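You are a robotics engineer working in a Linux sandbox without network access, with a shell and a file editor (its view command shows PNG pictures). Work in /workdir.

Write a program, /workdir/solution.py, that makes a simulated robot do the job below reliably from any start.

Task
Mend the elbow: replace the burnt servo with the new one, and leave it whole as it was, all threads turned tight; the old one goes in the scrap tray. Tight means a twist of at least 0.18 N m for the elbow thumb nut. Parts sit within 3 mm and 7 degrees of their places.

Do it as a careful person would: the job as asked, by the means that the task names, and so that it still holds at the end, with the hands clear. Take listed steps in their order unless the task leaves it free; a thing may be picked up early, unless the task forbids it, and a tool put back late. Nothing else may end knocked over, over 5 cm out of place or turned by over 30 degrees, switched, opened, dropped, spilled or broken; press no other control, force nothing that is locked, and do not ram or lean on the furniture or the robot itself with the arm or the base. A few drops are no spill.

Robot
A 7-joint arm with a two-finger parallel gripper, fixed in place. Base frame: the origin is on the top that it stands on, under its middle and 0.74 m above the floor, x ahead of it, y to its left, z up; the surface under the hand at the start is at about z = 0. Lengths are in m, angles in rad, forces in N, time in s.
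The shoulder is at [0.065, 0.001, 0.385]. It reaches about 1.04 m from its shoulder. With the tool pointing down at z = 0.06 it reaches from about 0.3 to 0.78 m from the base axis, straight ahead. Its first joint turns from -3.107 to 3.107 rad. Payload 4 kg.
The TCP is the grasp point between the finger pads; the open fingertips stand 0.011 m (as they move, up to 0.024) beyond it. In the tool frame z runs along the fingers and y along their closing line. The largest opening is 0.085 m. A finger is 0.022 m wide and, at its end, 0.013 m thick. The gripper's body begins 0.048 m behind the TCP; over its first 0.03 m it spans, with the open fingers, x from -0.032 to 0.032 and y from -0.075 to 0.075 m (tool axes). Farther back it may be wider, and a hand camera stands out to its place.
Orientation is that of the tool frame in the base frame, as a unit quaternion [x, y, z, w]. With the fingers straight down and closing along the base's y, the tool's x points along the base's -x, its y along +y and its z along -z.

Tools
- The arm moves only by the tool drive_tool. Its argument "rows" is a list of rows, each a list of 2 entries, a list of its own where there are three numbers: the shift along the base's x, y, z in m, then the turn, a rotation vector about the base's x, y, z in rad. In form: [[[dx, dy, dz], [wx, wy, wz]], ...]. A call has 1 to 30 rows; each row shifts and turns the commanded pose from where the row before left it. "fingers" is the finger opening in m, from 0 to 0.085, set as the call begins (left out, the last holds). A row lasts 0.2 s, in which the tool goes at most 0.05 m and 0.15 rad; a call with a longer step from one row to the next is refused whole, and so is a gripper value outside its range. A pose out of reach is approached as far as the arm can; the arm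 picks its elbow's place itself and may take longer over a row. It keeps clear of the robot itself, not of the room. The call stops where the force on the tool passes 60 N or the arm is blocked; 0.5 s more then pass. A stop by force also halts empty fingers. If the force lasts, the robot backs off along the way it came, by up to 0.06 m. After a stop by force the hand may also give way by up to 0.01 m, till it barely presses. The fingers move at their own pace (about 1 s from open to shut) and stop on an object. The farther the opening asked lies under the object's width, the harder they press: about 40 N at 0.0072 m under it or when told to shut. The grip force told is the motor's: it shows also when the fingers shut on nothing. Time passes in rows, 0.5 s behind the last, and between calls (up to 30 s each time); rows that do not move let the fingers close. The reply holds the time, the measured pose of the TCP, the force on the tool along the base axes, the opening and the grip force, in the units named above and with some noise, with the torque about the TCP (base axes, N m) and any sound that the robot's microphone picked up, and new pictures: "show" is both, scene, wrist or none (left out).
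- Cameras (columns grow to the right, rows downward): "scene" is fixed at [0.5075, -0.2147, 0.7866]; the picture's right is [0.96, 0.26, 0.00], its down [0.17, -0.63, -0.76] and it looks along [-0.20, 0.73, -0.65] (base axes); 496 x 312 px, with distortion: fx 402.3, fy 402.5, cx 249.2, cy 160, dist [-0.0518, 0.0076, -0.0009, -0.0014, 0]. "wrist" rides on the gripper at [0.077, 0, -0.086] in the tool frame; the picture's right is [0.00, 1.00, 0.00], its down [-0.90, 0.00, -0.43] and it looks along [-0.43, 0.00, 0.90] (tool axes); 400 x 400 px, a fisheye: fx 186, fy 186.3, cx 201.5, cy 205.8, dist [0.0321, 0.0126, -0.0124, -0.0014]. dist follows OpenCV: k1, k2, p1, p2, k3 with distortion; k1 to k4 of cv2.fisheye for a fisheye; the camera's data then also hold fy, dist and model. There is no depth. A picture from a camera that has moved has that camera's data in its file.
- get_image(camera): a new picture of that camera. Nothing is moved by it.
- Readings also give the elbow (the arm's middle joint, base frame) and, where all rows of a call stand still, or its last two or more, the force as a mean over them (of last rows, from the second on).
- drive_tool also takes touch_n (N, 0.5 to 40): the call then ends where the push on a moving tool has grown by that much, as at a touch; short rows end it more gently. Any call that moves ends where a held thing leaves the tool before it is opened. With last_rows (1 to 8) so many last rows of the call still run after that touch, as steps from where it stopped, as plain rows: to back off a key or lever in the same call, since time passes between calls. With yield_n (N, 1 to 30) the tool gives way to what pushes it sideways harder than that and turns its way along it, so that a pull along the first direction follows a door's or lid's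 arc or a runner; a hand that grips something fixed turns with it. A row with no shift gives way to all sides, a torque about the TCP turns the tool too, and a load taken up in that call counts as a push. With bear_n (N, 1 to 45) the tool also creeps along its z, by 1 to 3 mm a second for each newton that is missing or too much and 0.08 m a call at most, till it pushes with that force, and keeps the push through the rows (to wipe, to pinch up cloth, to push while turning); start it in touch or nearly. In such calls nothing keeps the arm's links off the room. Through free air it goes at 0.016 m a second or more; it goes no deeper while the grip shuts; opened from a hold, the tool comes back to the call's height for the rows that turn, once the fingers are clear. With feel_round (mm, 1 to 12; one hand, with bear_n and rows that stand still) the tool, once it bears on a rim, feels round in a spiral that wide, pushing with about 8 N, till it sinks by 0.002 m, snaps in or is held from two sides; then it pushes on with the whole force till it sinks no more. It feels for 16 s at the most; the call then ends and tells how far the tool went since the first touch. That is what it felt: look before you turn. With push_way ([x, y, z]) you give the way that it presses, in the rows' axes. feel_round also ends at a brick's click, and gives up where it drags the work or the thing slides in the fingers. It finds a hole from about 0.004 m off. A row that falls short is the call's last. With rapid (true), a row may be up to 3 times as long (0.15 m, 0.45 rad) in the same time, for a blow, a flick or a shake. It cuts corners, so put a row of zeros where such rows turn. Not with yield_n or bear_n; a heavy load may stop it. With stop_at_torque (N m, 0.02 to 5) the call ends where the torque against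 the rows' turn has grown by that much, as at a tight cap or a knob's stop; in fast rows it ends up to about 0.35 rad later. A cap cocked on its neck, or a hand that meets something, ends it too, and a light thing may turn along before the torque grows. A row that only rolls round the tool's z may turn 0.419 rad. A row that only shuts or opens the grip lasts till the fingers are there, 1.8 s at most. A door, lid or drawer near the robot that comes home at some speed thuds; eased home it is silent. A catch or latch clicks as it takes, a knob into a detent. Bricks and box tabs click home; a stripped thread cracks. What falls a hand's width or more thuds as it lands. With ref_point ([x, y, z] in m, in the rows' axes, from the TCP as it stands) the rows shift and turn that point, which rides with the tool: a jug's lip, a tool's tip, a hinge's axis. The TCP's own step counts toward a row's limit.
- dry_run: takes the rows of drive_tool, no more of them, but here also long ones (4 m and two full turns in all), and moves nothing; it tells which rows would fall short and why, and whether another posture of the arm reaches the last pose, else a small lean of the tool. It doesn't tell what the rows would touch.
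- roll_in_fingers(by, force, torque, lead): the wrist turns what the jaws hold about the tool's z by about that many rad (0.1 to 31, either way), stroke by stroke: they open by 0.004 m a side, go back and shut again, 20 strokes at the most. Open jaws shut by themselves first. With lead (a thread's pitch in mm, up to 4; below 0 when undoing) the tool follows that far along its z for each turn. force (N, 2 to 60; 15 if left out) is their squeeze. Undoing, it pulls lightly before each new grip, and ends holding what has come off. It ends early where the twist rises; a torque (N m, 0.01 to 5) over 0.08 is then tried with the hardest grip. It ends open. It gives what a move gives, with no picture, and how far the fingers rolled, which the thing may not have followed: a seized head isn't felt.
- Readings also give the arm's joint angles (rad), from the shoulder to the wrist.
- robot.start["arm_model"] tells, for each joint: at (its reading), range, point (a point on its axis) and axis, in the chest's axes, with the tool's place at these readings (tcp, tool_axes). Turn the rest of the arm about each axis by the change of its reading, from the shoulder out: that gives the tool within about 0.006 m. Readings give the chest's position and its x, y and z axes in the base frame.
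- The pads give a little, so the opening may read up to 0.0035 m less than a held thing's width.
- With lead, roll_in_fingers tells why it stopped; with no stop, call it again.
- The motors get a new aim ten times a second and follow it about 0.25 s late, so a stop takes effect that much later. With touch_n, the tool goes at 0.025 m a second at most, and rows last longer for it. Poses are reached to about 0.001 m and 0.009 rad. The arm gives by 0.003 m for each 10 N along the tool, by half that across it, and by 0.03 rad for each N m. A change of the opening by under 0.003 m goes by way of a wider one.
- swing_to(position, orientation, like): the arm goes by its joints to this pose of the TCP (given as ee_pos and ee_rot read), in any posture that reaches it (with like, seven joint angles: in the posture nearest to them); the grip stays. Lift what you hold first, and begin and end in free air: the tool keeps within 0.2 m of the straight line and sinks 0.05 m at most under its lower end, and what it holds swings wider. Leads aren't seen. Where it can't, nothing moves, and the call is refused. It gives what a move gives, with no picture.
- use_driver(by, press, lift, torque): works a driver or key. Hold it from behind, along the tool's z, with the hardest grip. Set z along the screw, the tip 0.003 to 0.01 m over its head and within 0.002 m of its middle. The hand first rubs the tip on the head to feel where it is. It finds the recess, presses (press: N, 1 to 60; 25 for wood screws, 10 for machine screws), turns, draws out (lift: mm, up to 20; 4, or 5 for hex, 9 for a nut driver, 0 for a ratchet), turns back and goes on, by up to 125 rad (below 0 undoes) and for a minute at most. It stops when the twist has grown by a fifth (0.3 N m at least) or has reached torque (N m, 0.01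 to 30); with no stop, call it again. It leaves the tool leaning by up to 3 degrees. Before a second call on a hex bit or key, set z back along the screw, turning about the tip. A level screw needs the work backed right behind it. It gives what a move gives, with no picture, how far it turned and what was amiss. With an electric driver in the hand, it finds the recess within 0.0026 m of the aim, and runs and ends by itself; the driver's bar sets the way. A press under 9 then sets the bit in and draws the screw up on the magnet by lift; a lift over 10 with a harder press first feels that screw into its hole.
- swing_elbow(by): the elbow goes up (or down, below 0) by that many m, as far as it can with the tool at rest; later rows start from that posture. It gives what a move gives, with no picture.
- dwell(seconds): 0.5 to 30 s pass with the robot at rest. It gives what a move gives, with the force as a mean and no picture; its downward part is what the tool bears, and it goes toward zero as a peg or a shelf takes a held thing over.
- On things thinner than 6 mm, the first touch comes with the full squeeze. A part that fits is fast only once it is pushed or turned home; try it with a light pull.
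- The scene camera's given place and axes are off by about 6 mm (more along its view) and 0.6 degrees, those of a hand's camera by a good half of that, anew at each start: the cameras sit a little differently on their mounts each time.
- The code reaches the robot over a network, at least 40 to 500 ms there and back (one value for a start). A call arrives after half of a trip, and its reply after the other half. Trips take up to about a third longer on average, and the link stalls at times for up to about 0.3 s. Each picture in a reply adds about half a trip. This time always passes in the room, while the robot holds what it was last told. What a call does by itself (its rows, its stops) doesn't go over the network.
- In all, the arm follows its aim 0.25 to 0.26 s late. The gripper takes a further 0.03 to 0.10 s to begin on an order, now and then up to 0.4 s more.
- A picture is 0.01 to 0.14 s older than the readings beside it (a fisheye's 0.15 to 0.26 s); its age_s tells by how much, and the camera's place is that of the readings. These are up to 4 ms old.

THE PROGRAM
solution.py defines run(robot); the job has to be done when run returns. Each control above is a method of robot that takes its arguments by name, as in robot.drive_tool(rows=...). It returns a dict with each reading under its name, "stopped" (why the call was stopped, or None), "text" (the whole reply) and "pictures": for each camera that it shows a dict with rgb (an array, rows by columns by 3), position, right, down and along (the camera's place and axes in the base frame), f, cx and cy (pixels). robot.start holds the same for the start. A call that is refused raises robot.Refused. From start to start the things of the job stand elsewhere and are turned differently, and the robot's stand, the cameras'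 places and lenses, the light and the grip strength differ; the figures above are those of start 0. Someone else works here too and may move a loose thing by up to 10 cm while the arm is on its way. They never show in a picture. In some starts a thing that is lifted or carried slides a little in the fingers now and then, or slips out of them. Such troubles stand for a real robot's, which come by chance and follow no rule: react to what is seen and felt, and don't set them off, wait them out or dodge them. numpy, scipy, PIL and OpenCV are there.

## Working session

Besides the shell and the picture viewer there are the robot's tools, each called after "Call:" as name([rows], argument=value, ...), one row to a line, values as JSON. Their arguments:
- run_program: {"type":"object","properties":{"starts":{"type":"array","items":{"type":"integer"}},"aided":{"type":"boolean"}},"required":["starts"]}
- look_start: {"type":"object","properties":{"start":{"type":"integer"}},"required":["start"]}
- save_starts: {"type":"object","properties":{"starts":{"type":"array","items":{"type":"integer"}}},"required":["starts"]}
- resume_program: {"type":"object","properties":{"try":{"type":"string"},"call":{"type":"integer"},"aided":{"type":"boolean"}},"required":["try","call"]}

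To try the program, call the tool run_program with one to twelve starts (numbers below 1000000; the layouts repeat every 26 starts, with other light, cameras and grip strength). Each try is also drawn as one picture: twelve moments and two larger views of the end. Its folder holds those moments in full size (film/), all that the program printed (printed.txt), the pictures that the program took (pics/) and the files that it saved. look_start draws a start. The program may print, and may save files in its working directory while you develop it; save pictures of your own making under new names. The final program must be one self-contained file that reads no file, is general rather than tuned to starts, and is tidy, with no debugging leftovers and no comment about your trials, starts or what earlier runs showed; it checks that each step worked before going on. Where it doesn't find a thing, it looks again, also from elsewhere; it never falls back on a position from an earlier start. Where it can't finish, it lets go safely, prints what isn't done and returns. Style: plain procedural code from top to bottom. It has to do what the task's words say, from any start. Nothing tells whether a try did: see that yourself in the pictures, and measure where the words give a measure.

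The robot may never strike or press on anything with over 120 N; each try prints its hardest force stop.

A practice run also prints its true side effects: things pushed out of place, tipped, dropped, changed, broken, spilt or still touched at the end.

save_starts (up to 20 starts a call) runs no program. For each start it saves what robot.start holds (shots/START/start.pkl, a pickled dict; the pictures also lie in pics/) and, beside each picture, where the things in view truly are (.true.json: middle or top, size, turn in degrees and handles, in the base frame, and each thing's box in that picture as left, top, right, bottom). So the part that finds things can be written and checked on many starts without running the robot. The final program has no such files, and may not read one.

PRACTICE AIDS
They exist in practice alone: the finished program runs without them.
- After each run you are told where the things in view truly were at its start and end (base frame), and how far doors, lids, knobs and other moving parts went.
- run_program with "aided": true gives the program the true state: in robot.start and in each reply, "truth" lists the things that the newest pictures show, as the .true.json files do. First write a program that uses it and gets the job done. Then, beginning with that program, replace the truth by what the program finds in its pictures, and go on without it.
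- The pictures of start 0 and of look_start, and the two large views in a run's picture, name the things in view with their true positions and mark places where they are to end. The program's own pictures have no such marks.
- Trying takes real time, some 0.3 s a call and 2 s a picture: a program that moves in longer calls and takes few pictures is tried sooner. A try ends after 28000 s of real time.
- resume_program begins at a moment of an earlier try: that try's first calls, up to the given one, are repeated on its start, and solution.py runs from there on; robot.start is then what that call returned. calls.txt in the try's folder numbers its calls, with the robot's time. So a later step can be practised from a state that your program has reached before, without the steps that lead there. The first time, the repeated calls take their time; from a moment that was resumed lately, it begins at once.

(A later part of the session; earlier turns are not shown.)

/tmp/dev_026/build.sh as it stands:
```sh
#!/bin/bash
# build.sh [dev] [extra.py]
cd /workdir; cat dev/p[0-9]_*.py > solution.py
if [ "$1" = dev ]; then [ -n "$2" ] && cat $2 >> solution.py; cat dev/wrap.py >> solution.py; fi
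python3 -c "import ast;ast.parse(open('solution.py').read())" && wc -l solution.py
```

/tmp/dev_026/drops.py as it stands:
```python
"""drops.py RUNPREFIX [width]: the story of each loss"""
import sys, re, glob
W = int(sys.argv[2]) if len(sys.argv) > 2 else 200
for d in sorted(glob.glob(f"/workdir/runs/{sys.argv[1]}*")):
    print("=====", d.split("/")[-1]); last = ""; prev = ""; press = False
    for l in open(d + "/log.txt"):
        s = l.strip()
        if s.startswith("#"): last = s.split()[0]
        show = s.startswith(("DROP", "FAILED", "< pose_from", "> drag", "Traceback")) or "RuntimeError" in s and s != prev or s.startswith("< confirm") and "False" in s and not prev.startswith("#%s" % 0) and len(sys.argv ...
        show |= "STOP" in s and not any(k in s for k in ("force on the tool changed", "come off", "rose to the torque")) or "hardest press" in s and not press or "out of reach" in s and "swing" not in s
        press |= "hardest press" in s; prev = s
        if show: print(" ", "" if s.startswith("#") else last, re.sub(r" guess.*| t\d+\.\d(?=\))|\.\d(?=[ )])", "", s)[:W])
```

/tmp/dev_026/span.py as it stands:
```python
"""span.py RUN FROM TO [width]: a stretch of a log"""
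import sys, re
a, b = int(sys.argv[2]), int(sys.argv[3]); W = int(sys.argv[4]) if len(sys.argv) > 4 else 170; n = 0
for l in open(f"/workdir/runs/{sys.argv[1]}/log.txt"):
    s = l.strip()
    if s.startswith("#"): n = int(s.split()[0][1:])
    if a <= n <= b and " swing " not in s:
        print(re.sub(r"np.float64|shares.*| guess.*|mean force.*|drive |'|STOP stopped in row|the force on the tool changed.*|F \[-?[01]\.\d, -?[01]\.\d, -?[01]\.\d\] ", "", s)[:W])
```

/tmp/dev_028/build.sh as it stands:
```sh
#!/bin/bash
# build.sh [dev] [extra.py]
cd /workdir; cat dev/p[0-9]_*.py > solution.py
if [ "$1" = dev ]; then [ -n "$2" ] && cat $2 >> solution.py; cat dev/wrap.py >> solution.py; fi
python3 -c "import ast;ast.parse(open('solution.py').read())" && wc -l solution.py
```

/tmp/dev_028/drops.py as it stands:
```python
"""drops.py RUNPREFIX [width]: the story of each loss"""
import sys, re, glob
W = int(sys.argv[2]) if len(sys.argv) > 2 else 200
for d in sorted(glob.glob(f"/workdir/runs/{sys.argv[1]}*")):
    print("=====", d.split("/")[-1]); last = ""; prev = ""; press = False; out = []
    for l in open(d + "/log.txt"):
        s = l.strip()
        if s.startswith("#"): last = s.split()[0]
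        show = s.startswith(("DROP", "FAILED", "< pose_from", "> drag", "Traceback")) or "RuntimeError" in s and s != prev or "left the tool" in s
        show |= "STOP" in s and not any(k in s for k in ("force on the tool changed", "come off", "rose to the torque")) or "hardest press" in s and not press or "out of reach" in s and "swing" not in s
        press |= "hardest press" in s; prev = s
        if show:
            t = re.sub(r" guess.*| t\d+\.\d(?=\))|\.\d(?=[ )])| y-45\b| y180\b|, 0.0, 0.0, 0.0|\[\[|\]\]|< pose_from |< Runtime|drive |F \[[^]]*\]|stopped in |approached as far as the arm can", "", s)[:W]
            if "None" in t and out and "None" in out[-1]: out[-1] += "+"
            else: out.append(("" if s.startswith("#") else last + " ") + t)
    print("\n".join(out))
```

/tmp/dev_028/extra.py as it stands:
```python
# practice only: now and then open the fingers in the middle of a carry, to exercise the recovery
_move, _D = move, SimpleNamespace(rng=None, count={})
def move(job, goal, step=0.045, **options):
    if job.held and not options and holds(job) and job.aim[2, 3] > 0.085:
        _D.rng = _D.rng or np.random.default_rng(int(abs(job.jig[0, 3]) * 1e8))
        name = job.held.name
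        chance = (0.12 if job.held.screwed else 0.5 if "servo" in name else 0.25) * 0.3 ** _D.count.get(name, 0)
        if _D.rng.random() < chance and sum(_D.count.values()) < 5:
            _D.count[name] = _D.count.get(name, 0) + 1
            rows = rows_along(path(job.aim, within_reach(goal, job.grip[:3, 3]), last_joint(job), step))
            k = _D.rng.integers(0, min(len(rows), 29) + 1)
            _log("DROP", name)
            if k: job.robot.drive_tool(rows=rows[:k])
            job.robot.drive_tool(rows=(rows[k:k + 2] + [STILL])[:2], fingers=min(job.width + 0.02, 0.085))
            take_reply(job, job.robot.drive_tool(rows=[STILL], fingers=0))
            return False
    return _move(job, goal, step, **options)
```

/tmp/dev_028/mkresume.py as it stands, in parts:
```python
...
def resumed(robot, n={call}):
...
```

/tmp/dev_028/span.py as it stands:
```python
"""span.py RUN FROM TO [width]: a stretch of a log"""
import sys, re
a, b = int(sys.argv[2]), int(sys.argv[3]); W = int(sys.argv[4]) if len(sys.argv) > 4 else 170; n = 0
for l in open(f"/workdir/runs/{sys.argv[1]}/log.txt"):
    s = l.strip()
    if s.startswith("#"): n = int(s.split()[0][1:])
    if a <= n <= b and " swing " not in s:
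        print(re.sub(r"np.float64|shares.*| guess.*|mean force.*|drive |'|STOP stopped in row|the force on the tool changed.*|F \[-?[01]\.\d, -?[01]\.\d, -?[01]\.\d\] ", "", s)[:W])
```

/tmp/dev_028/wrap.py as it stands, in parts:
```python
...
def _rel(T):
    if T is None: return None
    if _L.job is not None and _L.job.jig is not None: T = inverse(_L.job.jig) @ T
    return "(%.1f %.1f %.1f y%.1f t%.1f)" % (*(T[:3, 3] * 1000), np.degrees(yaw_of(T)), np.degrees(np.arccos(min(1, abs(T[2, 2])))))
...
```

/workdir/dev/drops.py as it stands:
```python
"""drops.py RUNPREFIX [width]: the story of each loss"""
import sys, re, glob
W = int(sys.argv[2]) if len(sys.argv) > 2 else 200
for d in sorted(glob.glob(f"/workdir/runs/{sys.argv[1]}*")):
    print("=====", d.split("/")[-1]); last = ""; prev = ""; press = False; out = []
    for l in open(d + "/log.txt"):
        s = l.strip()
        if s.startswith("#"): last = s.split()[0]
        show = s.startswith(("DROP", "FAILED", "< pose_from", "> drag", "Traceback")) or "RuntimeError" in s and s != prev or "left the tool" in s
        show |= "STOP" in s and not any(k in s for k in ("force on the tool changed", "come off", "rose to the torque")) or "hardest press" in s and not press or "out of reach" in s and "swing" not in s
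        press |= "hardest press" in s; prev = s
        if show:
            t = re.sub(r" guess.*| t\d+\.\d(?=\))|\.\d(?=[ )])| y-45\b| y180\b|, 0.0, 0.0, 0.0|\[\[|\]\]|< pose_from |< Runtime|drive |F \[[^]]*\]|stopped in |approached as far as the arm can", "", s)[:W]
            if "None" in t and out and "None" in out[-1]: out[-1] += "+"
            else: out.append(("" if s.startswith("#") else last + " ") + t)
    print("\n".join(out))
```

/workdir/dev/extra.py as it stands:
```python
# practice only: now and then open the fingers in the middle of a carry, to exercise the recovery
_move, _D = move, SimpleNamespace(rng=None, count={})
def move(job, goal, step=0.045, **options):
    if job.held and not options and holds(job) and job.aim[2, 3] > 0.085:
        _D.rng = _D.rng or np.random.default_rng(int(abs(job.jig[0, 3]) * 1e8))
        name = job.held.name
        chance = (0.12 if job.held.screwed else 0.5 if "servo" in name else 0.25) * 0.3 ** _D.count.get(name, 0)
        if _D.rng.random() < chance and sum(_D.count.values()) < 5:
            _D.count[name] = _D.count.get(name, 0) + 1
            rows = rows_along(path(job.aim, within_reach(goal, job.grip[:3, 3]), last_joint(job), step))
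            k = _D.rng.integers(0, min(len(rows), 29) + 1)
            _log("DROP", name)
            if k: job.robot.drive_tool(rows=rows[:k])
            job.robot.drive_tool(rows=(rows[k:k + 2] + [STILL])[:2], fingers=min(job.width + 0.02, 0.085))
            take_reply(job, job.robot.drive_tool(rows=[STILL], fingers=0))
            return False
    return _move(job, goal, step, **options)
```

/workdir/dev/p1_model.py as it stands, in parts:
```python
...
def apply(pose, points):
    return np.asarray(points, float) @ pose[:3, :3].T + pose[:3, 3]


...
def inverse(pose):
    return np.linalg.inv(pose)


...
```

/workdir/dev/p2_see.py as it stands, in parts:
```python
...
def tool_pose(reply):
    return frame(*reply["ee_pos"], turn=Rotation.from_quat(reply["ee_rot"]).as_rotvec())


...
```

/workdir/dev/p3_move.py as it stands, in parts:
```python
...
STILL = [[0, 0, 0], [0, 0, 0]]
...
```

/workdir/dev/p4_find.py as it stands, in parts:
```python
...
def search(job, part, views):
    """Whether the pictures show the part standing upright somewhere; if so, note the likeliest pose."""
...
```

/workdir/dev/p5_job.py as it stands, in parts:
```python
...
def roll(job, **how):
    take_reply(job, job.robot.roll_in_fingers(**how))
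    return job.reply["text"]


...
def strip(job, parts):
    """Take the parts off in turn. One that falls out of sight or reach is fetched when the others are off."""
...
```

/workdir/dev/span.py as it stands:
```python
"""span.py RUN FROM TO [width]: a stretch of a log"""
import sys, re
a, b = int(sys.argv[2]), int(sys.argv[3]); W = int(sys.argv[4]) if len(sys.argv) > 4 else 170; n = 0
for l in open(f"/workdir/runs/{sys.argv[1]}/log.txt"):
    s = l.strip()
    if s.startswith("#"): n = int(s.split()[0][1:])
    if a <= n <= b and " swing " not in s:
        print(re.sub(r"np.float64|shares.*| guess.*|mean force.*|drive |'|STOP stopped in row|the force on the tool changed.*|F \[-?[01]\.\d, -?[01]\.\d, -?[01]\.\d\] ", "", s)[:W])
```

Call:
run_program(starts=[183,184,185,186,187,188,189,190,191,192], aided=true)

```text
start 183: the program ran to its end; ended at 1714 s after 478 calls; force stops 0; side effects: none; picture: runs/029_start183/film.png
truly, at the start (base frame, m): new servo middle [0.391, -0.04, 0.022], turned -160.0 degrees; forearm link middle [0.552, 0.204, 0.083], turned 45.0 degrees; bearing bridge middle [0.506, 0.158, 0.089], turned 45.0 degrees; elbow thumb nut middle [0.542, 0.123, 0.102], turned 45.0 degrees; elbow thumb nut middle [0.471, 0.194, 0.102], turned 45.0 degrees; burnt servo middle [0.499, 0.151, 0.044], turned 45.0 degrees; scrap top [0.688, 0.445, 0.004], turned 30.0 degrees
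truly, at the end (base frame, m): new servo middle [0.498, 0.151, 0.044], turned 45.0 degrees; forearm link middle [0.552, 0.205, 0.083], turned 46.0 degrees; bearing bridge middle [0.507, 0.159, 0.089], turned 45.0 degrees; elbow thumb nut middle [0.542, 0.123, 0.102], turned 165.0 degrees; elbow thumb nut middle [0.471, 0.194, 0.102], turned -174.0 degrees; burnt servo middle [0.728, 0.465, 0.026], turned -162.0 degrees; scrap top [0.698, 0.448, 0.004], turned 29.0 degrees; scrap tray middle [0.698, 0.448, 0.018], turned 29.0 degrees; output flange middle [0.867, 0.42, 0.029], turned 58.0 degrees; orange filament spool middle [0.57, 0.745, 0.033], turned 62.0 degrees
Done: the new servo is in, both nuts are tight, and the burnt servo is in the tray.
calls 478 cpu 159

start 184: the program ran to its end; ended at 2466 s after 914 calls; force stops 0; side effects: none; picture: runs/029_start184/film.png
truly, at the start (base frame, m): new servo middle [0.138, -0.249, 0.022], turned -154.0 degrees; forearm link middle [0.485, -0.246, 0.083], turned 0.0 degrees; bearing bridge middle [0.42, -0.246, 0.089], turned 0.0 degrees; elbow thumb nut middle [0.42, -0.296, 0.102], turned 0.0 degrees; elbow thumb nut middle [0.42, -0.196, 0.102], turned 0.0 degrees; burnt servo middle [0.409, -0.246, 0.044], turned 0.0 degrees; scrap top [0.697, -0.243, 0.004], turned 26.0 degrees
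truly, at the end (base frame, m): new servo middle [0.409, -0.246, 0.044], turned 0.0 degrees; forearm link middle [0.485, -0.246, 0.083], turned 0.0 degrees; bearing bridge middle [0.42, -0.246, 0.089], turned 0.0 degrees; elbow thumb nut middle [0.42, -0.296, 0.102], turned 104.0 degrees; elbow thumb nut middle [0.42, -0.196, 0.102], turned -65.0 degrees; burnt servo middle [0.696, -0.242, 0.026], turned -64.0 degrees; scrap top [0.698, -0.245, 0.004], turned 26.0 degrees; scrap tray middle [0.698, -0.245, 0.018], turned 26.0 degrees; output flange middle [0.86, -0.316, 0.029], turned 13.0 degrees; elbow leaflet middle [0.428, 0.036, 0.133], turned -9.0 degrees
Done: the new servo is in, both nuts are tight, and the burnt servo is in the tray.
calls 914 cpu 306

start 185: the program ran to its end; ended at 3074 s after 997 calls; force stops 0; side effects: el nut0 on the floor; picture: runs/029_start185/film.png
truly, at the start (base frame, m): new servo middle [0.521, 0.078, 0.022], turned -102.0 degrees; forearm link middle [0.517, 0.24, 0.083], turned 45.0 degrees; bearing bridge middle [0.471, 0.194, 0.089], turned 45.0 degrees; elbow thumb nut middle [0.506, 0.158, 0.102], turned 45.0 degrees; elbow thumb nut middle [0.436, 0.229, 0.102], turned 45.0 degrees; burnt servo middle [0.463, 0.186, 0.044], turned 45.0 degrees; scrap top [0.655, 0.389, 0.004], turned 64.0 degrees
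truly, at the end (base frame, m): new servo middle [0.464, 0.186, 0.044], turned 45.0 degrees; servo horn middle [0.473, 0.0, 0.01], turned 0.0 degrees; forearm link middle [0.624, 0.147, 0.012], turned 45.0 degrees; bearing bridge middle [0.501, 0.42, 0.005], turned 89.0 degrees; elbow thumb nut middle [0.829, -0.19, -0.732], turned -73.0 degrees; elbow thumb nut middle [0.528, 0.052, 0.008], turned 34.0 degrees; burnt servo middle [0.656, 0.388, 0.016], turned -116.0 degrees; scrap top [0.655, 0.389, 0.004], turned 64.0 degrees; scrap tray middle [0.655, 0.389, 0.018], turned 64.0 degrees; elbow leaflet middle [0.278, 0.424, 0.133], turned 57.0 degrees; output flange middle [0.832, 0.455, 0.029], turned 58.0 degrees
Going over it once more, as the back nut doesn't come free.
Stopped, as the back nut is nowhere to be seen. Not done: fit the horn; fit the forearm; fit the bridge; fit the back nut; fit the front nut.
calls 997 cpu 450

start 186: the program ran to its end; ended at 1699 s after 482 calls; force stops 0; side effects: none; picture: runs/029_start186/film.png
truly, at the start (base frame, m): new servo middle [0.386, -0.056, 0.022], turned -30.0 degrees; servo horn middle [0.436, 0.158, 0.069], turned 45.0 degrees; forearm link middle [0.482, 0.204, 0.083], turned 45.0 degrees; bearing bridge middle [0.436, 0.158, 0.089], turned 45.0 degrees; elbow thumb nut middle [0.471, 0.123, 0.102], turned 45.0 degrees; elbow thumb nut middle [0.4, 0.194, 0.102], turned 45.0 degrees; burnt servo middle [0.428, 0.151, 0.044], turned 45.0 degrees; scrap top [0.639, 0.318, 0.004], turned 25.0 degrees; scrap tray middle [0.639, 0.318, 0.018], turned 25.0 degrees
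truly, at the end (base frame, m): new servo middle [0.428, 0.151, 0.044], turned 45.0 degrees; forearm link middle [0.482, 0.204, 0.083], turned 45.0 degrees; bearing bridge middle [0.435, 0.158, 0.089], turned -135.0 degrees; elbow thumb nut middle [0.471, 0.123, 0.102], turned -43.0 degrees; elbow thumb nut middle [0.4, 0.194, 0.102], turned 136.0 degrees; burnt servo middle [0.638, 0.315, 0.026], turned -155.0 degrees; scrap top [0.639, 0.318, 0.004], turned 25.0 degrees; scrap tray middle [0.639, 0.318, 0.018], turned 25.0 degrees; output flange middle [0.796, 0.42, 0.029], turned 58.0 degrees; elbow leaflet middle [0.245, 0.441, 0.133], turned 49.0 degrees
Going over it once more, as the new servo doesn't come free.
Done: the new servo is in, both nuts are tight, and the burnt servo is in the tray.
calls 482 cpu 148

start 187: the program ran to its end; ended at 1790 s after 482 calls; force stops 0; side effects: none; picture: runs/029_start187/film.png
truly, at the start (base frame, m): new servo middle [0.035, -0.314, 0.022], turned -17.0 degrees; forearm link middle [0.204, -0.552, 0.083], turned -45.0 degrees; bearing bridge middle [0.158, -0.506, 0.089], turned -45.0 degrees; elbow thumb nut middle [0.123, -0.542, 0.102], turned -45.0 degrees; elbow thumb nut middle [0.194, -0.471, 0.102], turned -45.0 degrees; burnt servo middle [0.151, -0.499, 0.044], turned -45.0 degrees; scrap top [0.456, -0.726, 0.004], turned -32.0 degrees
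truly, at the end (base frame, m): new servo middle [0.15, -0.499, 0.044], turned -45.0 degrees; forearm link middle [0.204, -0.552, 0.083], turned -45.0 degrees; bearing bridge middle [0.157, -0.506, 0.089], turned 135.0 degrees; elbow thumb nut middle [0.123, -0.542, 0.102], turned 13.0 degrees; elbow thumb nut middle [0.194, -0.471, 0.102], turned 59.0 degrees; burnt servo middle [0.457, -0.722, 0.016], turned -33.0 degrees; scrap top [0.456, -0.726, 0.004], turned -33.0 degrees; elbow leaflet middle [0.329, -0.295, 0.133], turned -26.0 degrees; scrap tray middle [0.456, -0.726, 0.018], turned -33.0 degrees
Done: the new servo is in, both nuts are tight, and the burnt servo is in the tray.
calls 482 cpu 142

start 188: the program ran to its end; ended at 1646 s after 441 calls; force stops 0; side effects: none; picture: runs/029_start188/film.png
truly, at the start (base frame, m): new servo middle [0.501, -0.276, 0.022], turned 76.0 degrees; forearm link middle [0.535, -0.146, 0.083], turned 0.0 degrees; bearing bridge middle [0.47, -0.146, 0.089], turned 0.0 degrees; elbow thumb nut middle [0.47, -0.196, 0.102], turned 0.0 degrees; elbow thumb nut middle [0.47, -0.096, 0.102], turned 0.0 degrees; burnt servo middle [0.459, -0.146, 0.044], turned 0.0 degrees; scrap top [0.758, -0.041, 0.004], turned -31.0 degrees
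truly, at the end (base frame, m): new servo middle [0.459, -0.146, 0.044], turned 0.0 degrees; forearm link middle [0.535, -0.146, 0.083], turned 0.0 degrees; bearing bridge middle [0.47, -0.146, 0.089], turned 0.0 degrees; elbow thumb nut middle [0.47, -0.196, 0.102], turned 79.0 degrees; elbow thumb nut middle [0.47, -0.096, 0.102], turned 167.0 degrees; burnt servo middle [0.754, -0.035, 0.026], turned 59.0 degrees; scrap top [0.755, -0.039, 0.004], turned -31.0 degrees; scrap tray middle [0.755, -0.039, 0.018], turned -31.0 degrees; output flange middle [0.91, -0.216, 0.029], turned 13.0 degrees; orange filament spool middle [0.93, 0.224, 0.033], turned 17.0 degrees; elbow leaflet middle [0.452, 0.191, 0.133], turned 4.0 degrees
Done: the new servo is in, both nuts are tight, and the burnt servo is in the tray.
calls 441 cpu 156

start 189: the program ran to its end; ended at 3713 s after 1139 calls; force stops 0; side effects: el burnt was dropped, not set down; picture: runs/029_start189/film.png
truly, at the start (base frame, m): new servo middle [0.358, -0.052, 0.022], turned 120.0 degrees; forearm link middle [0.552, 0.204, 0.083], turned 45.0 degrees; bearing bridge middle [0.506, 0.158, 0.089], turned 45.0 degrees; elbow thumb nut middle [0.542, 0.123, 0.102], turned 45.0 degrees; elbow thumb nut middle [0.471, 0.194, 0.102], turned 45.0 degrees; burnt servo middle [0.499, 0.151, 0.044], turned 45.0 degrees; scrap top [0.664, 0.393, 0.004], turned 67.0 degrees
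truly, at the end (base frame, m): new servo middle [0.499, 0.151, 0.044], turned 45.0 degrees; forearm link middle [0.552, 0.205, 0.083], turned 45.0 degrees; bearing bridge middle [0.506, 0.159, 0.089], turned -135.0 degrees; elbow thumb nut middle [0.542, 0.123, 0.102], turned 175.0 degrees; elbow thumb nut middle [0.471, 0.194, 0.102], turned 33.0 degrees; burnt servo middle [0.587, 0.405, 0.016], turned 136.0 degrees; scrap top [0.619, 0.418, 0.004], turned 65.0 degrees; elbow leaflet middle [0.344, 0.459, 0.133], turned 49.0 degrees; scrap tray middle [0.619, 0.418, 0.018], turned 65.0 degrees
Going over it once more, as the burnt servo is nowhere to be seen.
Stopped, as the burnt servo is nowhere to be seen. Not done: put the burnt servo in the scrap tray.
calls 1139 cpu 885

start 190: the program ran to its end; ended at 938 s after 262 calls; force stops 0; side effects: none; picture: runs/029_start190/film.png
truly, at the start (base frame, m): new servo middle [0.014, -0.288, 0.022], turned 33.0 degrees; forearm link middle [0.346, -0.411, 0.083], turned -45.0 degrees; bearing bridge middle [0.3, -0.365, 0.089], turned -45.0 degrees; elbow thumb nut middle [0.264, -0.4, 0.102], turned -45.0 degrees; elbow thumb nut middle [0.335, -0.33, 0.102], turned -45.0 degrees; burnt servo middle [0.292, -0.357, 0.044], turned -45.0 degrees; scrap top [0.532, -0.577, 0.004], turned -31.0 degrees; elbow leaflet middle [0.422, -0.14, 0.133], turned -64.0 degrees; scrap tray middle [0.532, -0.577, 0.018], turned -31.0 degrees
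truly, at the end (base frame, m): new servo middle [0.292, -0.358, 0.044], turned -45.0 degrees; servo horn middle [0.377, -0.32, 0.01], turned 171.0 degrees; forearm link middle [0.628, -0.396, 0.012], turned -45.0 degrees; bearing bridge middle [0.252, -0.52, 0.005], turned 40.0 degrees; elbow thumb nut middle [0.166, -0.436, 0.008], turned -130.0 degrees; elbow thumb nut middle [0.561, -0.441, 0.008], turned -108.0 degrees; burnt servo middle [0.53, -0.578, 0.026], turned -31.0 degrees; scrap top [0.532, -0.577, 0.004], turned -31.0 degrees; elbow leaflet middle [0.422, -0.14, 0.133], turned -64.0 degrees; scrap tray middle [0.532, -0.577, 0.018], turned -31.0 degrees
Going over it once more, as the horn is out of the hand's reach.
Stopped, as the horn is out of the hand's reach. Not done: fit the horn; fit the forearm; fit the bridge; fit the back nut; fit the front nut.
calls 262 cpu 99

start 191: the program ran to its end; ended at 1985 s after 411 calls; force stops 0; side effects: none; picture: runs/029_start191/film.png
truly, at the start (base frame, m): new servo middle [0.326, 0.039, 0.022], turned -101.0 degrees; forearm link middle [0.552, 0.204, 0.083], turned 45.0 degrees; bearing bridge middle [0.506, 0.158, 0.089], turned 45.0 degrees; elbow thumb nut middle [0.542, 0.123, 0.102], turned 45.0 degrees; elbow thumb nut middle [0.471, 0.194, 0.102], turned 45.0 degrees; burnt servo middle [0.499, 0.151, 0.044], turned 45.0 degrees; scrap top [0.67, 0.441, 0.004], turned 25.0 degrees
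truly, at the end (base frame, m): new servo middle [0.499, 0.151, 0.044], turned 45.0 degrees; forearm link middle [0.553, 0.204, 0.083], turned 45.0 degrees; bearing bridge middle [0.507, 0.158, 0.089], turned 45.0 degrees; elbow thumb nut middle [0.542, 0.123, 0.102], turned 147.0 degrees; elbow thumb nut middle [0.471, 0.194, 0.102], turned 169.0 degrees; burnt servo middle [0.665, 0.441, 0.026], turned -155.0 degrees; scrap top [0.67, 0.441, 0.004], turned 25.0 degrees; scrap tray middle [0.67, 0.441, 0.018], turned 25.0 degrees; output flange middle [0.867, 0.42, 0.029], turned 58.0 degrees; elbow leaflet middle [0.303, 0.338, 0.133], turned 43.0 degrees; orange filament spool middle [0.57, 0.745, 0.033], turned 62.0 degrees
Done: the new servo is in, both nuts are tight, and the burnt servo is in the tray.
calls 411 cpu 113

start 192: the program ran to its end; ended at 450 s after 96 calls; force stops 0; side effects: el nut0 on the floor; picture: runs/029_start192/film.png
truly, at the start (base frame, m): new servo middle [0.017, -0.323, 0.022], turned -116.0 degrees; forearm link middle [0.204, -0.552, 0.083], turned -45.0 degrees; bearing bridge middle [0.158, -0.506, 0.089], turned -45.0 degrees; elbow thumb nut middle [0.123, -0.542, 0.102], turned -45.0 degrees; elbow thumb nut middle [0.194, -0.471, 0.102], turned -45.0 degrees; burnt servo middle [0.151, -0.499, 0.044], turned -45.0 degrees; scrap top [0.482, -0.686, 0.004], turned -86.0 degrees
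truly, at the end (base frame, m): new servo middle [0.017, -0.323, 0.022], turned -116.0 degrees; forearm link middle [0.204, -0.552, 0.083], turned -45.0 degrees; bearing bridge middle [0.158, -0.506, 0.089], turned -45.0 degrees; elbow thumb nut middle [0.194, -0.471, 0.102], turned -45.0 degrees; burnt servo middle [0.151, -0.499, 0.044], turned -45.0 degrees; scrap top [0.482, -0.686, 0.004], turned -86.0 degrees; elbow leaflet middle [0.351, -0.306, 0.133], turned -61.0 degrees; scrap tray middle [0.482, -0.686, 0.018], turned -86.0 degrees
Going over it once more, as the front nut doesn't come free.
Stopped, as the front nut doesn't come free. Not done: put the burnt servo in the scrap tray; fit the new servo; fit the front nut.
calls 96 cpu 67
```

```bash
cd /workdir; python3 dev/drops.py 029 150 | cut -c1-150
```

```text
===== 029_start183
#54 t510 2  (103 111 115 y-80)  w0 q7 1.44 el 0.62 STOP row 2: the held thing left the tool; the commanded pose is
#69 back nut (105 113 0 y84) tilt 0 TRUE (104 112 0 y-105) tilt 0 1.95, 1.58
#80 DROP bridge
#140 DROP horn
#160 horn (25 100 -1 y-108) tilt 0 TRUE (25 99 0 y72) tilt 0 1.92, 1.75
#174 DROP burnt servo
#192 DROP new servo
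#209 new servo (-212 -94 12 y-134) tilt 91 TRUE (-195 -109 11 y-44) tilt 90 1.96, 91.39
#239 new servo (-40 -165 -1 y46) tilt 0 TRUE (-40 -166 -0 y46) tilt 0 2.05, 0.45
#251 DROP new servo
#269 new servo (-131 115 -1 y59) tilt 0 TRUE (-131 114 -0 y59) tilt 0 1.94, 0.63
#421 t1412 11  (103 113 146 y85)  w0 q7 -1.25 el 0.67 STOP row 2: the held thing left the tool; the commanded pose is
#436 back nut (102 89 0 y-106) tilt 0 TRUE (102 89 0 y-101) tilt 0 1.85, 0.12
#477 burnt servo (373 61 3 y151) tilt 0 TRUE (373 60 4 y153) tilt 0 1.49, 1.04
===== 029_start184
#94 DROP forearm
#109 forearm (176 -122 -0 y0) tilt 0 TRUE (176 -122 -0 y-0) tilt 0 2.64, 1.25
#121 DROP horn
#138 horn (129 -90 -1 y-98) tilt 0 TRUE (129 -90 -0 y-98) tilt 0 2.02, 1.54
#150 DROP burnt servo
#168 burnt servo (210 83 -1 y-91) tilt 0 TRUE (210 82 -0 y-91) tilt 0 1.79, 0.91
#198 DROP new servo
#218 new servo (-21 133 13 y132) tilt 92 TRUE (-40 120 12 y-0) tilt 90 2.3, 91.58
#251 new servo (395 95 12 y157) tilt 90 TRUE (406 76 11 y-0) tilt 90 2.19, 90.0
#286 new servo (409 94 12 y-128) tilt 90 TRUE (419 74 11 y-0) tilt 90 2.21, 90.39
#322 new servo (223 85 13 y-122) tilt 93 TRUE (243 76 11 y-0) tilt 90 2.09, 92.62
#322 > drag new servo
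#345 new servo (216 117 12 y-121) tilt 92 TRUE (236 109 11 y-0) tilt 90 1.98, 91.63
#364 new servo (187 109 13 y-119) tilt 92 TRUE (207 100 11 y-0) tilt 90 2.02, 92.15
#377 DROP new servo
#393 new servo (319 162 22 y2) tilt 92 TRUE (312 140 21 y-0) tilt 90 1.61, 91.86
#427 new servo (401 146 -1 y-152) tilt 0 TRUE (400 145 -0 y-152) tilt 0 2.07, 1.69
===== 029_start185
#51 DROP back nut
#69 back nut (304 109 0 y-134) tilt 0 TRUE (303 109 0 y160) tilt 0 1.92, 0.15
#80 DROP bridge
#120 DROP forearm
#135 forearm (179 -110 -0 y-0) tilt 0 TRUE (178 -110 -0 y-0) tilt 0 2.63, 1.52
#167 DROP burnt servo
#168 t736 4  (146 5 137 y100)  w0 q7 -0.88 el 0.63 STOP row 4: the held thing left the tool; the commanded pose is
#184 burnt servo None  TRUE (75 -42 23 y-44) tilt 90 0.43, 116.74+
#205 burnt servo (61 -59 24 y78) tilt 91 TRUE (75 -42 23 y-44) tilt 90 1.96, 90.64
#235 DROP new servo
#251 new servo (-37 -92 -1 y-161) tilt 0 TRUE (-39 -92 0 y-161) tilt 0 1.98, 1.34
#262 t969 3  (-36 -93 107 y108)  w0 q7 -0.23 el 0.68 STOP row 3: the held thing left the tool; the commanded pose is
#277 new servo (-34 -91 -1 y-161) tilt 0 TRUE (-35 -91 0 y-161) tilt 0 2.0, 1.92
#422 t1279 roll_ 0 {'by': 31, 'force': 15, 'torque': 0.25, 'lead': 1} (-4 -50 129 y130)  w0 q7 -0.33 el 0.69 STOP the grip shut on nothing mean force:
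#423 t1282 roll_ 0 {'by': 31, 'force': 15, 'torque': 0.25, 'lead': 1} (-4 -50 129 y130)  w0 q7 -0.33 el 0.69 STOP the jaws are shut, and hold nothing 
#424 t1284 roll_ 0 {'by': 31, 'force': 15, 'torque': 0.25, 'lead': 1} (-4 -50 129 y130)  w0 q7 -0.33 el 0.69 STOP the jaws are shut, and hold nothing 
#425 t1286 roll_ 0 {'by': 31, 'force': 15, 'torque': 0.25, 'lead': 1} (-4 -50 129 y130)  w0 q7 -0.33 el 0.69 STOP the jaws are shut, and hold nothing 
#439 front nut None  TRUE (303 109 0 y160) tilt 0 0.67, 160.01+++++
#511 front nut (304 109 -0 y-98) tilt 0 TRUE (303 109 0 y160) tilt 0 1.87, 1.06
#562 back nut None  TRUE (-0 -49 94 y21) tilt 0 0.73, 90.67
#575 back nut (0 -49 93 y-174) tilt 0 TRUE (-0 -49 94 y21) tilt 0 1.5, 2.99
#585 Error the back nut doesn't come free
#587 Error the back nut doesn't come free
#632 back nut None  TRUE (-60 -140 0 y-10) tilt 0 0.55, 92.24++++++++++++
#786 Error the back nut is nowhere to be seen
#858 back nut None  TRUE (-60 -140 0 y-10) tilt 0 0.62, 92.94++++++++++
#997 Error the back nut is nowhere to be seen
===== 029_start186
#30 DROP front nut
#47 front nut (-46 -140 0 y127) tilt 0 TRUE (-45 -140 0 y-83) tilt 0 1.97, 2.15
#81 DROP bridge
#97 bridge (-82 -8 22 y-15) tilt 0 TRUE (-81 -8 22 y-14) tilt 0 1.77, 1.4
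#128 DROP forearm
#143 forearm (162 147 -0 y10) tilt 0 TRUE (162 146 0 y10) tilt 0 2.67, 0.54
#195 DROP new servo
#212 new servo (-86 -71 34 y-131) tilt 90 TRUE (-71 -54 35 y-44) tilt 90 2.03, 89.93
#229 Error the new servo doesn't come free
#255 new servo (317 122 -1 y176) tilt 0 TRUE (318 122 -0 y177) tilt 0 2.04, 0.96
#367 DROP bridge
#384 bridge (65 96 0 y92) tilt 0 TRUE (66 96 5 y-44) tilt 180 1.95, 2.26
#384 > drag bridge
#394 > drag bridge
===== 029_start187
#73 DROP bridge
#91 bridge (120 139 0 y-136) tilt 0 TRUE (119 140 0 y44) tilt 0 1.73, 0.67
#103 DROP forearm
#143 DROP horn
#182 DROP burnt servo
#200 burnt servo None  TRUE (217 125 12 y45) tilt 90 0.55, 176.66
#207 burnt servo (236 135 13 y-56) tilt 93 TRUE (217 125 12 y45) tilt 90 1.64, 92.52
#237 DROP new servo
#254 new servo (-13 0 28 y0) tilt 18 TRUE (-6 1 50 y45) tilt 18 1.16, 18.02
===== 029_start188
#28 new servo (30 -129 -1 y75) tilt 0 TRUE (31 -130 0 y75) tilt 0 1.85, 0.86
#43 DROP front nut
#60 front nut (-104 -109 0 y-149) tilt 0 TRUE (-103 -110 0 y94) tilt 0 1.83, 1.0
#75 DROP back nut
#94 back nut (23 109 0 y137) tilt 0 TRUE (24 109 0 y-101) tilt 0 1.75, 0.52
#126 DROP forearm
#141 forearm (239 -49 -0 y-0) tilt 0 TRUE (239 -50 0 y-0) tilt 0 2.37, 1.6
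#152 DROP horn
#170 horn (41 -52 30 y59) tilt 147 TRUE (40 -47 21 y-0) tilt 147 1.49, 147.22
#196 t824 19 {'touch_n': 2.5} (225 -124 30 y156)  w0 q7 0.16 el 0.53 STOP row 9: the held thing left the tool; the commanded pose is
#210 horn (195 -122 -1 y55) tilt 0 TRUE (196 -122 0 y-122) tilt 0 1.6, 1.65
#237 burnt servo (258 112 3 y149) tilt 0 TRUE (259 112 4 y148) tilt 0 1.49, 1.24
#248 DROP new servo
#264 new servo (-160 -84 -1 y-12) tilt 0 TRUE (-159 -84 -0 y-13) tilt 0 1.98, 1.56
===== 029_start189
#31 DROP front nut
#49 front nut (-75 -120 0 y-15) tilt 0 TRUE (-75 -121 0 y78) tilt 0 2.0, 2.21
#85 DROP bridge
#103 bridge (-2 139 0 y-136) tilt 0 TRUE (-2 138 -0 y43) tilt 0 1.8, 0.62
#156 DROP burnt servo
#172 burnt servo (207 -55 12 y87) tilt 91 TRUE (196 -37 11 y-44) tilt 90 1.97, 90.59
#197 burnt servo None  TRUE (246 60 15 y-44) tilt 90 1.2, 91.2+++++
#259 burnt servo (224 60 16 y-82) tilt 92 TRUE (246 60 15 y-44) tilt 90 1.18, 91.96
#278 DROP new servo
#296 new servo (-45 110 12 y141) tilt 90 TRUE (-28 124 12 y-44) tilt 90 1.74, 90.3
#328 new servo (185 141 -1 y-96) tilt 0 TRUE (185 139 -0 y-96) tilt 0 1.92, 0.5
#481 DROP back nut
#498 back nut (175 89 13 y-70) tilt 90 TRUE (172 96 13 y-44) tilt 90 1.73, 90.31
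#535 back nut (62 142 0 y-155) tilt 0 TRUE (63 141 0 y-23) tilt 0 1.96, 1.77
#566 > drag burnt servo
#587 burnt servo None  TRUE (232 87 15 y-44) tilt 90 0.76, 112.68++++++++++++++++
#781 Error the burnt servo is nowhere to be seen
#792 burnt servo None  TRUE (232 87 15 y-44) tilt 90 0.93, 83.94++++++++
#892 burnt servo (209 87 17 y-98) tilt 92 TRUE (232 87 15 y-44) tilt 90 1.27, 91.8
#920 > drag burnt servo
#942 burnt servo None  TRUE (231 116 15 y-44) tilt 90 1.18, 91.64++++++++++++++++
#1138 Error the burnt servo is nowhere to be seen
===== 029_start190
#31 DROP front nut
#47 front nut (-45 -144 0 y-64) tilt 0 TRUE (-44 -143 0 y-85) tilt 0 1.97, 1.37
#83 DROP bridge
#99 bridge (75 -144 0 y-94) tilt 0 TRUE (75 -142 -0 y84) tilt 0 1.9, 0.92
#131 DROP horn
#151 DROP horn
#169 horn (32 87 12 y20) tilt 83 TRUE (43 90 14 y44) tilt 82 2.14, 82.61
#169 > drag horn
#172 t762 1  (15 53 162 y58)  w0 q7 -1.63 el 0.72 STOP row 1: the held thing left the tool; the commanded pose is
#172 Error the horn is out of the hand's reach
#172 > drag horn
#197 horn (23 86 -1 y-143) tilt 0 TRUE (23 87 0 y-144) tilt 0 1.54, 1.79
#249 > drag horn
#255 Error the horn is out of the hand's reach
#256 > drag horn
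#261 Error the horn is out of the hand's reach
===== 029_start191
#29 DROP front nut
#47 front nut (-31 -79 3 y120) tilt 27 TRUE (-31 -83 10) tilt 27 1.78, 27.46
#77 front nut (106 -128 0 y-50) tilt 0 TRUE (107 -128 0 y109) tilt 0 1.97, 0.4
#92 DROP back nut
#108 t761 roll_ 0 {'by': -31, 'force': 25, 'torque': 0.6, 'lead': -1} (1 49 129 y-142)  w41 q7 0.67 el 0.69 STOP it turns too hard, or the strokes sli
#109 t798 roll_ 0 {'by': -31, 'force': 25, 'torque': 0.6, 'lead': -1} (1 49 130 y-82)  w41 q7 1.46 el 0.67 STOP it turns too hard, or the strokes slip
#110 t832 roll_ 0 {'by': -31, 'force': 25, 'torque': 0.6, 'lead': -1} (1 50 131)  w41 q7 1.99 el 0.65 STOP it turns too hard, or the strokes slip, at 
#120 t946 roll_ 0 {'by': -31, 'force': 25, 'torque': 0.6, 'lead': -1} (1 49 128 y-84)  w41 q7 1.44 el 0.67 STOP it turns too hard, or the strokes slip
#121 t979 roll_ 0 {'by': -31, 'force': 25, 'torque': 0.6, 'lead': -1} (1 49 129 y-84)  w41 q7 1.43 el 0.68 STOP it turns too hard, or the strokes slip
#122 t1050 roll_ 0 {'by': -31, 'force': 25, 'torque': 0.6, 'lead': -1} (1 49 131 y-83)  w41 q7 1.44 el 0.68 STOP it turns too hard, or the strokes sli
#123 t1083 roll_ 0 {'by': -31, 'force': 25, 'torque': 0.6, 'lead': -1} (1 49 132 y-83)  w41 q7 1.43 el 0.68 STOP it turns too hard, or the strokes sli
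#149 DROP bridge
#166 bridge (213 -94 0 y-3) tilt 0 TRUE (214 -94 0 y-4) tilt 0 1.96, 3.19
#217 DROP burnt servo
#234 burnt servo (91 33 11 y57) tilt 0 TRUE (92 33 12 y56) tilt 0 1.79, 0.17
===== 029_start192
#29 DROP front nut
#44 front nut (-1 49 87 y-166) tilt 11 TRUE (0 51 94 y0) tilt 0 1.07, 11.42
#54 Error the front nut doesn't come free
#56 Error the front nut doesn't come free
#79 front nut (-0 50 93 y-15) tilt 0 TRUE (0 51 94 y0) tilt 0 1.74, 3.02
#90 Error the front nut doesn't come free
#92 Error the front nut doesn't come free
```

```bash
cd /workdir && python3 dev/span.py 029_start192 24 44 150 | head -44; echo; python3 dev/span.py 029_start185 405 427 150
```

```text
#24 t272 roll_ 0 {by: -31, force: 25, torque: 0.6, lead: -1} (0.1 -48.8 132.0 y-20.3 t0.4) w27.5 q7 2.95 el 0.62 STOP it has come off its thread and i
#25 t272 1 {fingers: 0} (-0.0 -48.8 132.0 y-20.3 t0.4) w27.5 q7 2.95 el 0.62  
#26 t274 1 {show: wrist} (-0.0 -48.8 132.0 y-20.3 t0.4) w27.5 q7 2.95 el 0.62
< grasp True grip [-0.2 -0.5 27. ] [0.  0.1] (0.0 -49.5 105.0 y159.5 t0.5)  
> put_down front nut
< free_spot front nut (-90.0 -130.0 -0.0 y69.5 t0.0)
#28 t284 5 {touch_n: 15} (-0.2 -48.5 144.5 y-20.3 t0.3) w27.5 q7 2.92 el 0.63
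#29 t285 1  (-0.1 -49.4 148.1 y-20.3 t0.6) w27.5 q7 2.93 el 0.63
DROP front nut
#30 t287 4  (-27.1 -73.5 148.0 y-47.9 t0.5) w27.5 q7 2.58 el 0.64
#31 t288 2 {fingers: 0.0474} (-40.9 -87.3 148.4 y-61.6 t0.1) w47.4 q7 2.42 el 0.65  heard: thud
#32 t290 1 {fingers: 0} (-41.1 -87.1 148.1 y-61.6 t0.1) w0.2 q7 2.42 el 0.65  
> note_loss front nut
#33 t291 1  (-41.4 -86.5 160.2 y-61.6 t0.3) w0.2 q7 2.42 el 0.65
#34 t292 1 {fingers: 0.07} (-41.2 -86.5 160.2 y-61.6 t0.1) w70.8 q7 2.43 el 0.65  
> find front nut
#35 t295 2  (-42.4 -86.3 220.6 y-61.6 t0.3) w70.8 q7 2.46 el 0.68
#36 t300 22  (-41.6 -86.7 220.2 y135.7 t0.5) w70.8 q7 0.07 el 0.70
#37 t302 1 {show: wrist} (-41.7 -86.5 220.2 y135.7 t0.4) w70.8 q7 0.07 el 0.70
< glimpse front nut (1.4 26.4 107.5 y-95.5 t90.0)
> look_round front nut
#38 t306 18  (2.9 68.4 220.4 y-91.0 t0.4) w70.8 q7 1.70 el 0.72
#39 t307 1 {touch_n: 4} (2.6 66.9 218.0 y-91.1 t0.4) w70.8 q7 1.70 el 0.72
#40 t308 1 {show: wrist} (2.6 67.0 218.1 y-91.1 t0.4) w70.8 q7 1.70 el 0.72
#41 t313 17  (35.4 6.1 218.0 y148.3 t0.5) w70.8 q7 0.04 el 0.70
#42 t314 1 {show: wrist} (35.3 6.1 218.3 y148.5 t0.2) w70.8 q7 0.04 el 0.70
#43 t318 17  (-35.1 8.1 217.6 y28.1 t0.4) w70.8 q7 -1.62 el 0.71
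#44 t319 1 {show: wrist} (-34.9 8.0 217.5 y28.3 t0.4) w70.8 q7 -1.62 el 0.71
< pose_from front nut (-1.6 49.7 87.7 y-166.1 t11.5) tilt 11 TRUE (0.3 51.2 94.5 y0.2 t0.1) tilt 0 [[1.07, 0.0, 0.0, 0.0, 11.42]]
< find front nut None (-1.6 49.7 87.7 y-166.1 t11.5) TRUE (0.3 51.2 94.5 y0.2 t0.1) tilt 0 
> grasp front nut

#405 t1231 19  (90.1 -140.4 160.1 y135.9 t0.4) w44.7 q7 -0.18 el 0.64
#406 t1233 1  (90.6 -141.0 125.2 y135.9 t0.4) w44.7 q7 -0.18 el 0.62
#407 t1236 2 {touch_n: 4} (89.9 -141.0 86.9 y135.9 t0.4) w45.4 q7 -0.18 el 0.60
#408 t1237 1 {show: wrist} (89.9 -141.0 86.7 y135.9 t0.4) w45.0 q7 -0.18 el 0.60
< confirm front nut True (89.9 -140.9 0.0 y90.7 t0.0) TRUE (89.2 -140.3 0.5 y-89.8 t0.1) tilt 0 
#409 t1241 16 {touch_n: 4} (89.3 -140.9 25.9 y135.9 t0.4) w45.0 q7 -0.17 el 0.56
#410 t1242 1 {show: wrist} (89.4 -141.0 26.4 y135.9 t0.4) w45.0 q7 -0.17 el 0.56
< confirm front nut True (89.9 -140.9 0.0 y90.7 t0.0) TRUE (89.2 -140.3 0.5 y-89.8 t0.1) tilt 0 
< confirm front nut True (89.9 -140.9 0.0 y90.7 t0.0) TRUE (89.2 -140.3 0.5 y-89.8 t0.1) tilt 0 
#411 t1243 1 {fingers: 0} (89.4 -141.0 26.3 y135.9 t0.4) w26.4 q7 -0.17 el 0.56  
#412 t1244 1 {show: wrist} (89.4 -141.0 26.3 y135.9 t0.4) w26.4 q7 -0.17 el 0.56
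< grasp True grip [ 0.4 -0.  26.4] [-0.3 -0.2] (89.6 -141.0 -0.1 y90.7 t0.1)  
> insert front nut
#413 t1246 5 {touch_n: 15} (89.4 -141.1 39.5 y135.9 t0.4) w26.4 q7 -0.17 el 0.57
#414 t1247 3  (89.7 -140.2 147.8 y135.9 t0.4) w26.4 q7 -0.19 el 0.64
#415 t1249 3  (0.1 -48.5 146.8 y150.3 t0.7) w26.4 q7 -0.05 el 0.70
#416 t1250 1 {touch_n: 4} (0.1 -50.1 141.1 y150.1 t0.7) w26.4 q7 -0.05 el 0.70
#417 t1250 1 {show: wrist} (0.1 -50.1 141.4 y150.3 t0.7) w26.4 q7 -0.05 el 0.70
< watch True grip [ 0.4  0.1 27. ] [-0.3 -0.1] (0.2 -50.1 114.4 y105.0 t0.4) TRUE (-0.2 -50.0 114.5 y-74.8 t0.1) tilt 0 
#418 t1252 2 {touch_n: 4} (-1.0 -49.7 136.3 y150.3 t0.7) w26.4 q7 -0.05 el 0.69
#419 t1253 2 {touch_n: 4} (0.3 -50.1 132.6 y150.3 t0.7) w26.4 q7 -0.05 el 0.69
#420 t1255 17 {touch_n: 4} (-0.2 -51.5 128.8 y150.3 t0.7) w26.4 q7 -0.05 el 0.69  7: 
#421 t1256 13 {touch_n: 8} (-0.2 -49.9 128.1 y150.3 t0.7) w26.4 q7 -0.05 el 0.69  3: 
< insert True (-0.2 -50.1 101.1 y105.0 t0.4)
#422 t1279 roll_ 0 {by: 31, force: 15, torque: 0.25, lead: 1} (-4.8 -50.3 129.0 y130.2 t0.4) w0.0 q7 -0.33 el 0.69 STOP the grip shut on nothing 
#423 t1282 roll_ 0 {by: 31, force: 15, torque: 0.25, lead: 1} (-4.8 -50.2 129.0 y130.2 t0.4) w0.0 q7 -0.33 el 0.69 STOP the jaws are shut, and hold no
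#424 t1284 roll_ 0 {by: 31, force: 15, torque: 0.25, lead: 1} (-4.8 -50.3 129.0 y130.2 t0.4) w0.0 q7 -0.33 el 0.69 STOP the jaws are shut, and hold no
#425 t1286 roll_ 0 {by: 31, force: 15, torque: 0.25, lead: 1} (-4.8 -50.2 129.0 y130.2 t0.4) w0.0 q7 -0.33 el 0.69 STOP the jaws are shut, and hold no
#426 t1287 1 {fingers: 0.0444} (-4.8 -50.3 129.0 y130.2 t0.4) w44.6 q7 -0.33 el 0.69  
#427 t1289 5  (-4.3 -50.3 179.3 y130.2 t0.3) w44.6 q7 -0.34 el 0.72
```

```bash
cd /workdir && grep -h -A1 -E "^ *#42[012] " runs/029_start185/log.txt | grep "#42[012]" | cut -c1-420; python3 - <<'EOF'
import glob, re, numpy as np
rows = []
for f in sorted(glob.glob("runs/02[1-9]_*/log.txt")):
    L = [l.strip() for l in open(f)]; nut = False
    for i, s in enumerate(L):
        if s.startswith("> insert"): nut = "nut" in s
        if nut and s.startswith("< insert True"):
            z = float(s.split("(")[1].split()[2]); calls = [l for l in L[i - 6:i] if l.startswith("#")][-2:]
            zs = [float(re.search(r"\((\S+) (\S+) (\S+) y", c)[3]) for c in calls]; F = [re.search(r"F (\[.*?\])", c)[1] for c in calls]
            rolls = []
            for l in L[i + 1:i + 7]:
                if "roll_" in l: rolls.append((float(re.search(r"\((\S+) (\S+) (\S+) y", l)[3]), l.split("STOP")[-1][:25] if "STOP" in l else ""))
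            rows.append((z, f[5:17], zs, F, round(zs[-1] - rolls[-1][0], 1), len(rolls)))
rows.sort()
print(len(rows), np.percentile([r[0] for r in rows], [0, 10, 50, 90, 100]), np.percentile([r[4] for r in rows], [0, 5, 10, 50, 90, 100]))
for r in rows[:3] + rows[-12:]: print(*r)
EOF
```

```text
    #420 t1255 drive 17 {'touch_n': 4} (-0.2 -51.5 128.8 y150.3 t0.7) F [0.4, -1.0, 0.5] w26.4 q7 -0.05 el 0.69 STOP stopped in row 7: the force on the tool changed by as much as was aske 
    #421 t1256 drive 13 {'touch_n': 8} (-0.2 -49.9 128.1 y150.3 t0.7) F [-0.1, 0.8, -0.3] w26.4 q7 -0.05 el 0.69 STOP stopped in row 3: the force on the tool changed by as much as was aske 
  #422 t1279 roll_ 0 {'by': 31, 'force': 15, 'torque': 0.25, 'lead': 1} (-4.8 -50.3 129.0 y130.2 t0.4) F [-0.4, -0.3, 0.2] w0.0 q7 -0.33 el 0.69 STOP the grip shut on nothing mean force: [-0.01, 0.03, 0.01] | heard: thud, thud | fingers rolled: 3.491 | strokes: 2
71 [ 98.4  99.7 100.4 101.1 101.6] [-0.9  3.3  3.6  4.8  6.2  6.8]
98.4 029_start185 [124.7, 122.8] ['[-0.7, -0.1, -1.0]', '[0.4, -0.7, 1.1]'] 5.1 4
98.7 021_start126 [127.6, 127.6] ['[0.2, 0.3, 0.4]', '[0.7, 0.8, 0.1]'] 6.8 4
99.2 023_start145 [126.7, 126.7] ['[0.6, -0.7, 0.7]', '[-0.1, 0.1, 0.4]'] 6.2 4
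101.1 023_start147 [127.3, 127.3] ['[0.7, 3.3, -0.4]', '[0.3, 2.4, 0.2]'] 5.7 4
101.1 026_start105 [126.0, 126.0] ['[0.7, 0.0, 0.3]', '[0.5, -0.3, -0.3]'] 4.0 4
101.1 028_start166 [127.5, 125.4] ['[0.2, -1.7, 0.7]', '[0.3, -2.5, 0.9]'] 5.1 4
101.1 028_start172 [127.0, 127.0] ['[1.0, 0.4, 0.6]', '[0.5, -0.5, -0.6]'] 4.8 4
101.1 029_start183 [125.9, 125.9] ['[0.9, -0.6, -0.8]', '[0.2, 0.6, 0.5]'] 4.3 4
101.1 029_start185 [128.8, 128.1] ['[0.4, -1.0, 0.5]', '[-0.1, 0.8, -0.3]'] -0.9 4
101.2 029_start186 [128.6, 127.4] ['[1.0, -0.5, 0.9]', '[0.6, -0.2, 0.4]'] 5.9 4
101.4 021_start116 [128.0, 128.0] ['[1.3, -0.8, -0.3]', '[-0.1, -1.0, 0.0]'] 5.2 4
101.4 021_start127 [126.7, 126.7] ['[1.8, -0.2, -0.3]', '[0.8, 0.4, 0.1]'] 5.2 4
101.5 023_start134 [128.1, 126.9] ['[1.0, 3.0, 0.5]', '[0.2, 3.7, 0.9]'] 5.3 4
101.6 021_start105 [127.8, 127.8] ['[-0.6, 0.0, 0.5]', '[0.4, -0.5, 1.6]'] 4.7 4
101.6 023_start131 [127.0, 127.0] ['[0.3, -0.2, 0.6]', '[0.4, 0.8, 0.0]'] 4.8 4
```

```bash
cd /workdir && cat dev/mkresume.py; sed -n 418,424p runs/029_start185/calls.txt | cut -c1-200; cp dev/extra.py dev/extra_drop.py; ls dev
```

```text
"""mkresume.py RUN CALL body.py -> dev/extra.py : state of RUN at picture CALL, embedded, + body (defines run)"""
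import sys, pickle, zlib, base64
import numpy as np
run, call, body = sys.argv[1], int(sys.argv[2]), sys.argv[3]
sv = pickle.load(open(f"/workdir/runs/{sys.argv[4] if len(sys.argv) > 4 else run}/survey.pkl", "rb"))
st = pickle.load(open(f"/workdir/runs/{run}/c{call:03d}.pkl", "rb"))["_state"]
st.update(margin=sv["margin"].astype(np.float16), unknown=sv["unknown"].astype(np.float16))
blob = base64.b64encode(zlib.compress(pickle.dumps(st))).decode()
open("/workdir/dev/extra.py", "w").write(f'''
_BLOB = "{blob}"
def resumed(robot, n={call}):
    import pickle, zlib, base64
    st = pickle.loads(zlib.decompress(base64.b64decode(_BLOB)))
    job = SimpleNamespace(robot=robot, parts=new_parts(), mount=st["mount"], jig=st["jig"], tray=st["tray"], held=None, blocked=[], grip=st["grip"],
                          margin=st["margin"].astype(float), unknown=st["unknown"].astype(float).round(3))
    for p in job.parts:
        p.pose = st["poses"][p.name]
        if p.name == st["held"]: job.held = p
    take_reply(job, robot.start)
    job.width = st.get("width") or robot.start["gripper_width"]
    _L.job, _L.n = job, n
    return job
''' + open(body).read())
418 1252.0 s drive_tool
419 1253.1 s drive_tool
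420 1255.2 s drive_tool
421 1256.3 s drive_tool
422 1279.3 s roll_in_fingers
423 1281.5 s roll_in_fingers
424 1283.6 s roll_in_fingers
all.py
base.py
build.sh
cal0.py
dims.py
dims2.py
drops.py
ed.py
evalinsp.py
extra.py
extra_drop.py
ins.py
insp.py
m6.npy
m6b.npy
mkresume.py
mounts.pkl
odd.py
p1_model.py
p2_see.py
p3_move.py
p4_find.py
p5_job.py
photos.py
pic.py
span.py
survey.py
tmpview.py
tools.py
vis.py
wrap.py
x1.py
x2.py
```

```bash
cd /workdir && sed -i 's/held=None, blocked=\[\], grip/held=None, blocked=[], tried=[], grip/' dev/mkresume.py && cat > /tmp/body.py <<'EOF'
def tell(job, what):
    job.reply = r = job.robot.drive_tool(rows=[STILL], show="wrist")
    ts = [t for t in r["truth"] if "nut" in t["name"]]
    t = min(ts, key=lambda t: np.linalg.norm(np.array(t["centre"]) - r["ee_pos"]), default=None)
    print(what, _rel(tool_pose(r)), r["contact_force"], "w %.1f" % (r["gripper_width"] * 1000), t and (np.round((apply(inverse(job.jig), t["centre"]) - [0, 0, 0.0075]) * 1000, 1), t["tilt"], t["yaw"]))
def run(robot):
    job = resumed(robot); tell(job, "start")
    for k in range(4):
        print(roll(job, by=1.7, force=15, torque=0.25, lead=1).split("stopped")[-1][-150:].replace("\n", " | ")); tell(job, "rolled")
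EOF
python3 dev/mkresume.py 029_start185 417 /tmp/body.py && dev/build.sh dev dev/extra.py
```

```text
1756 solution.py
```

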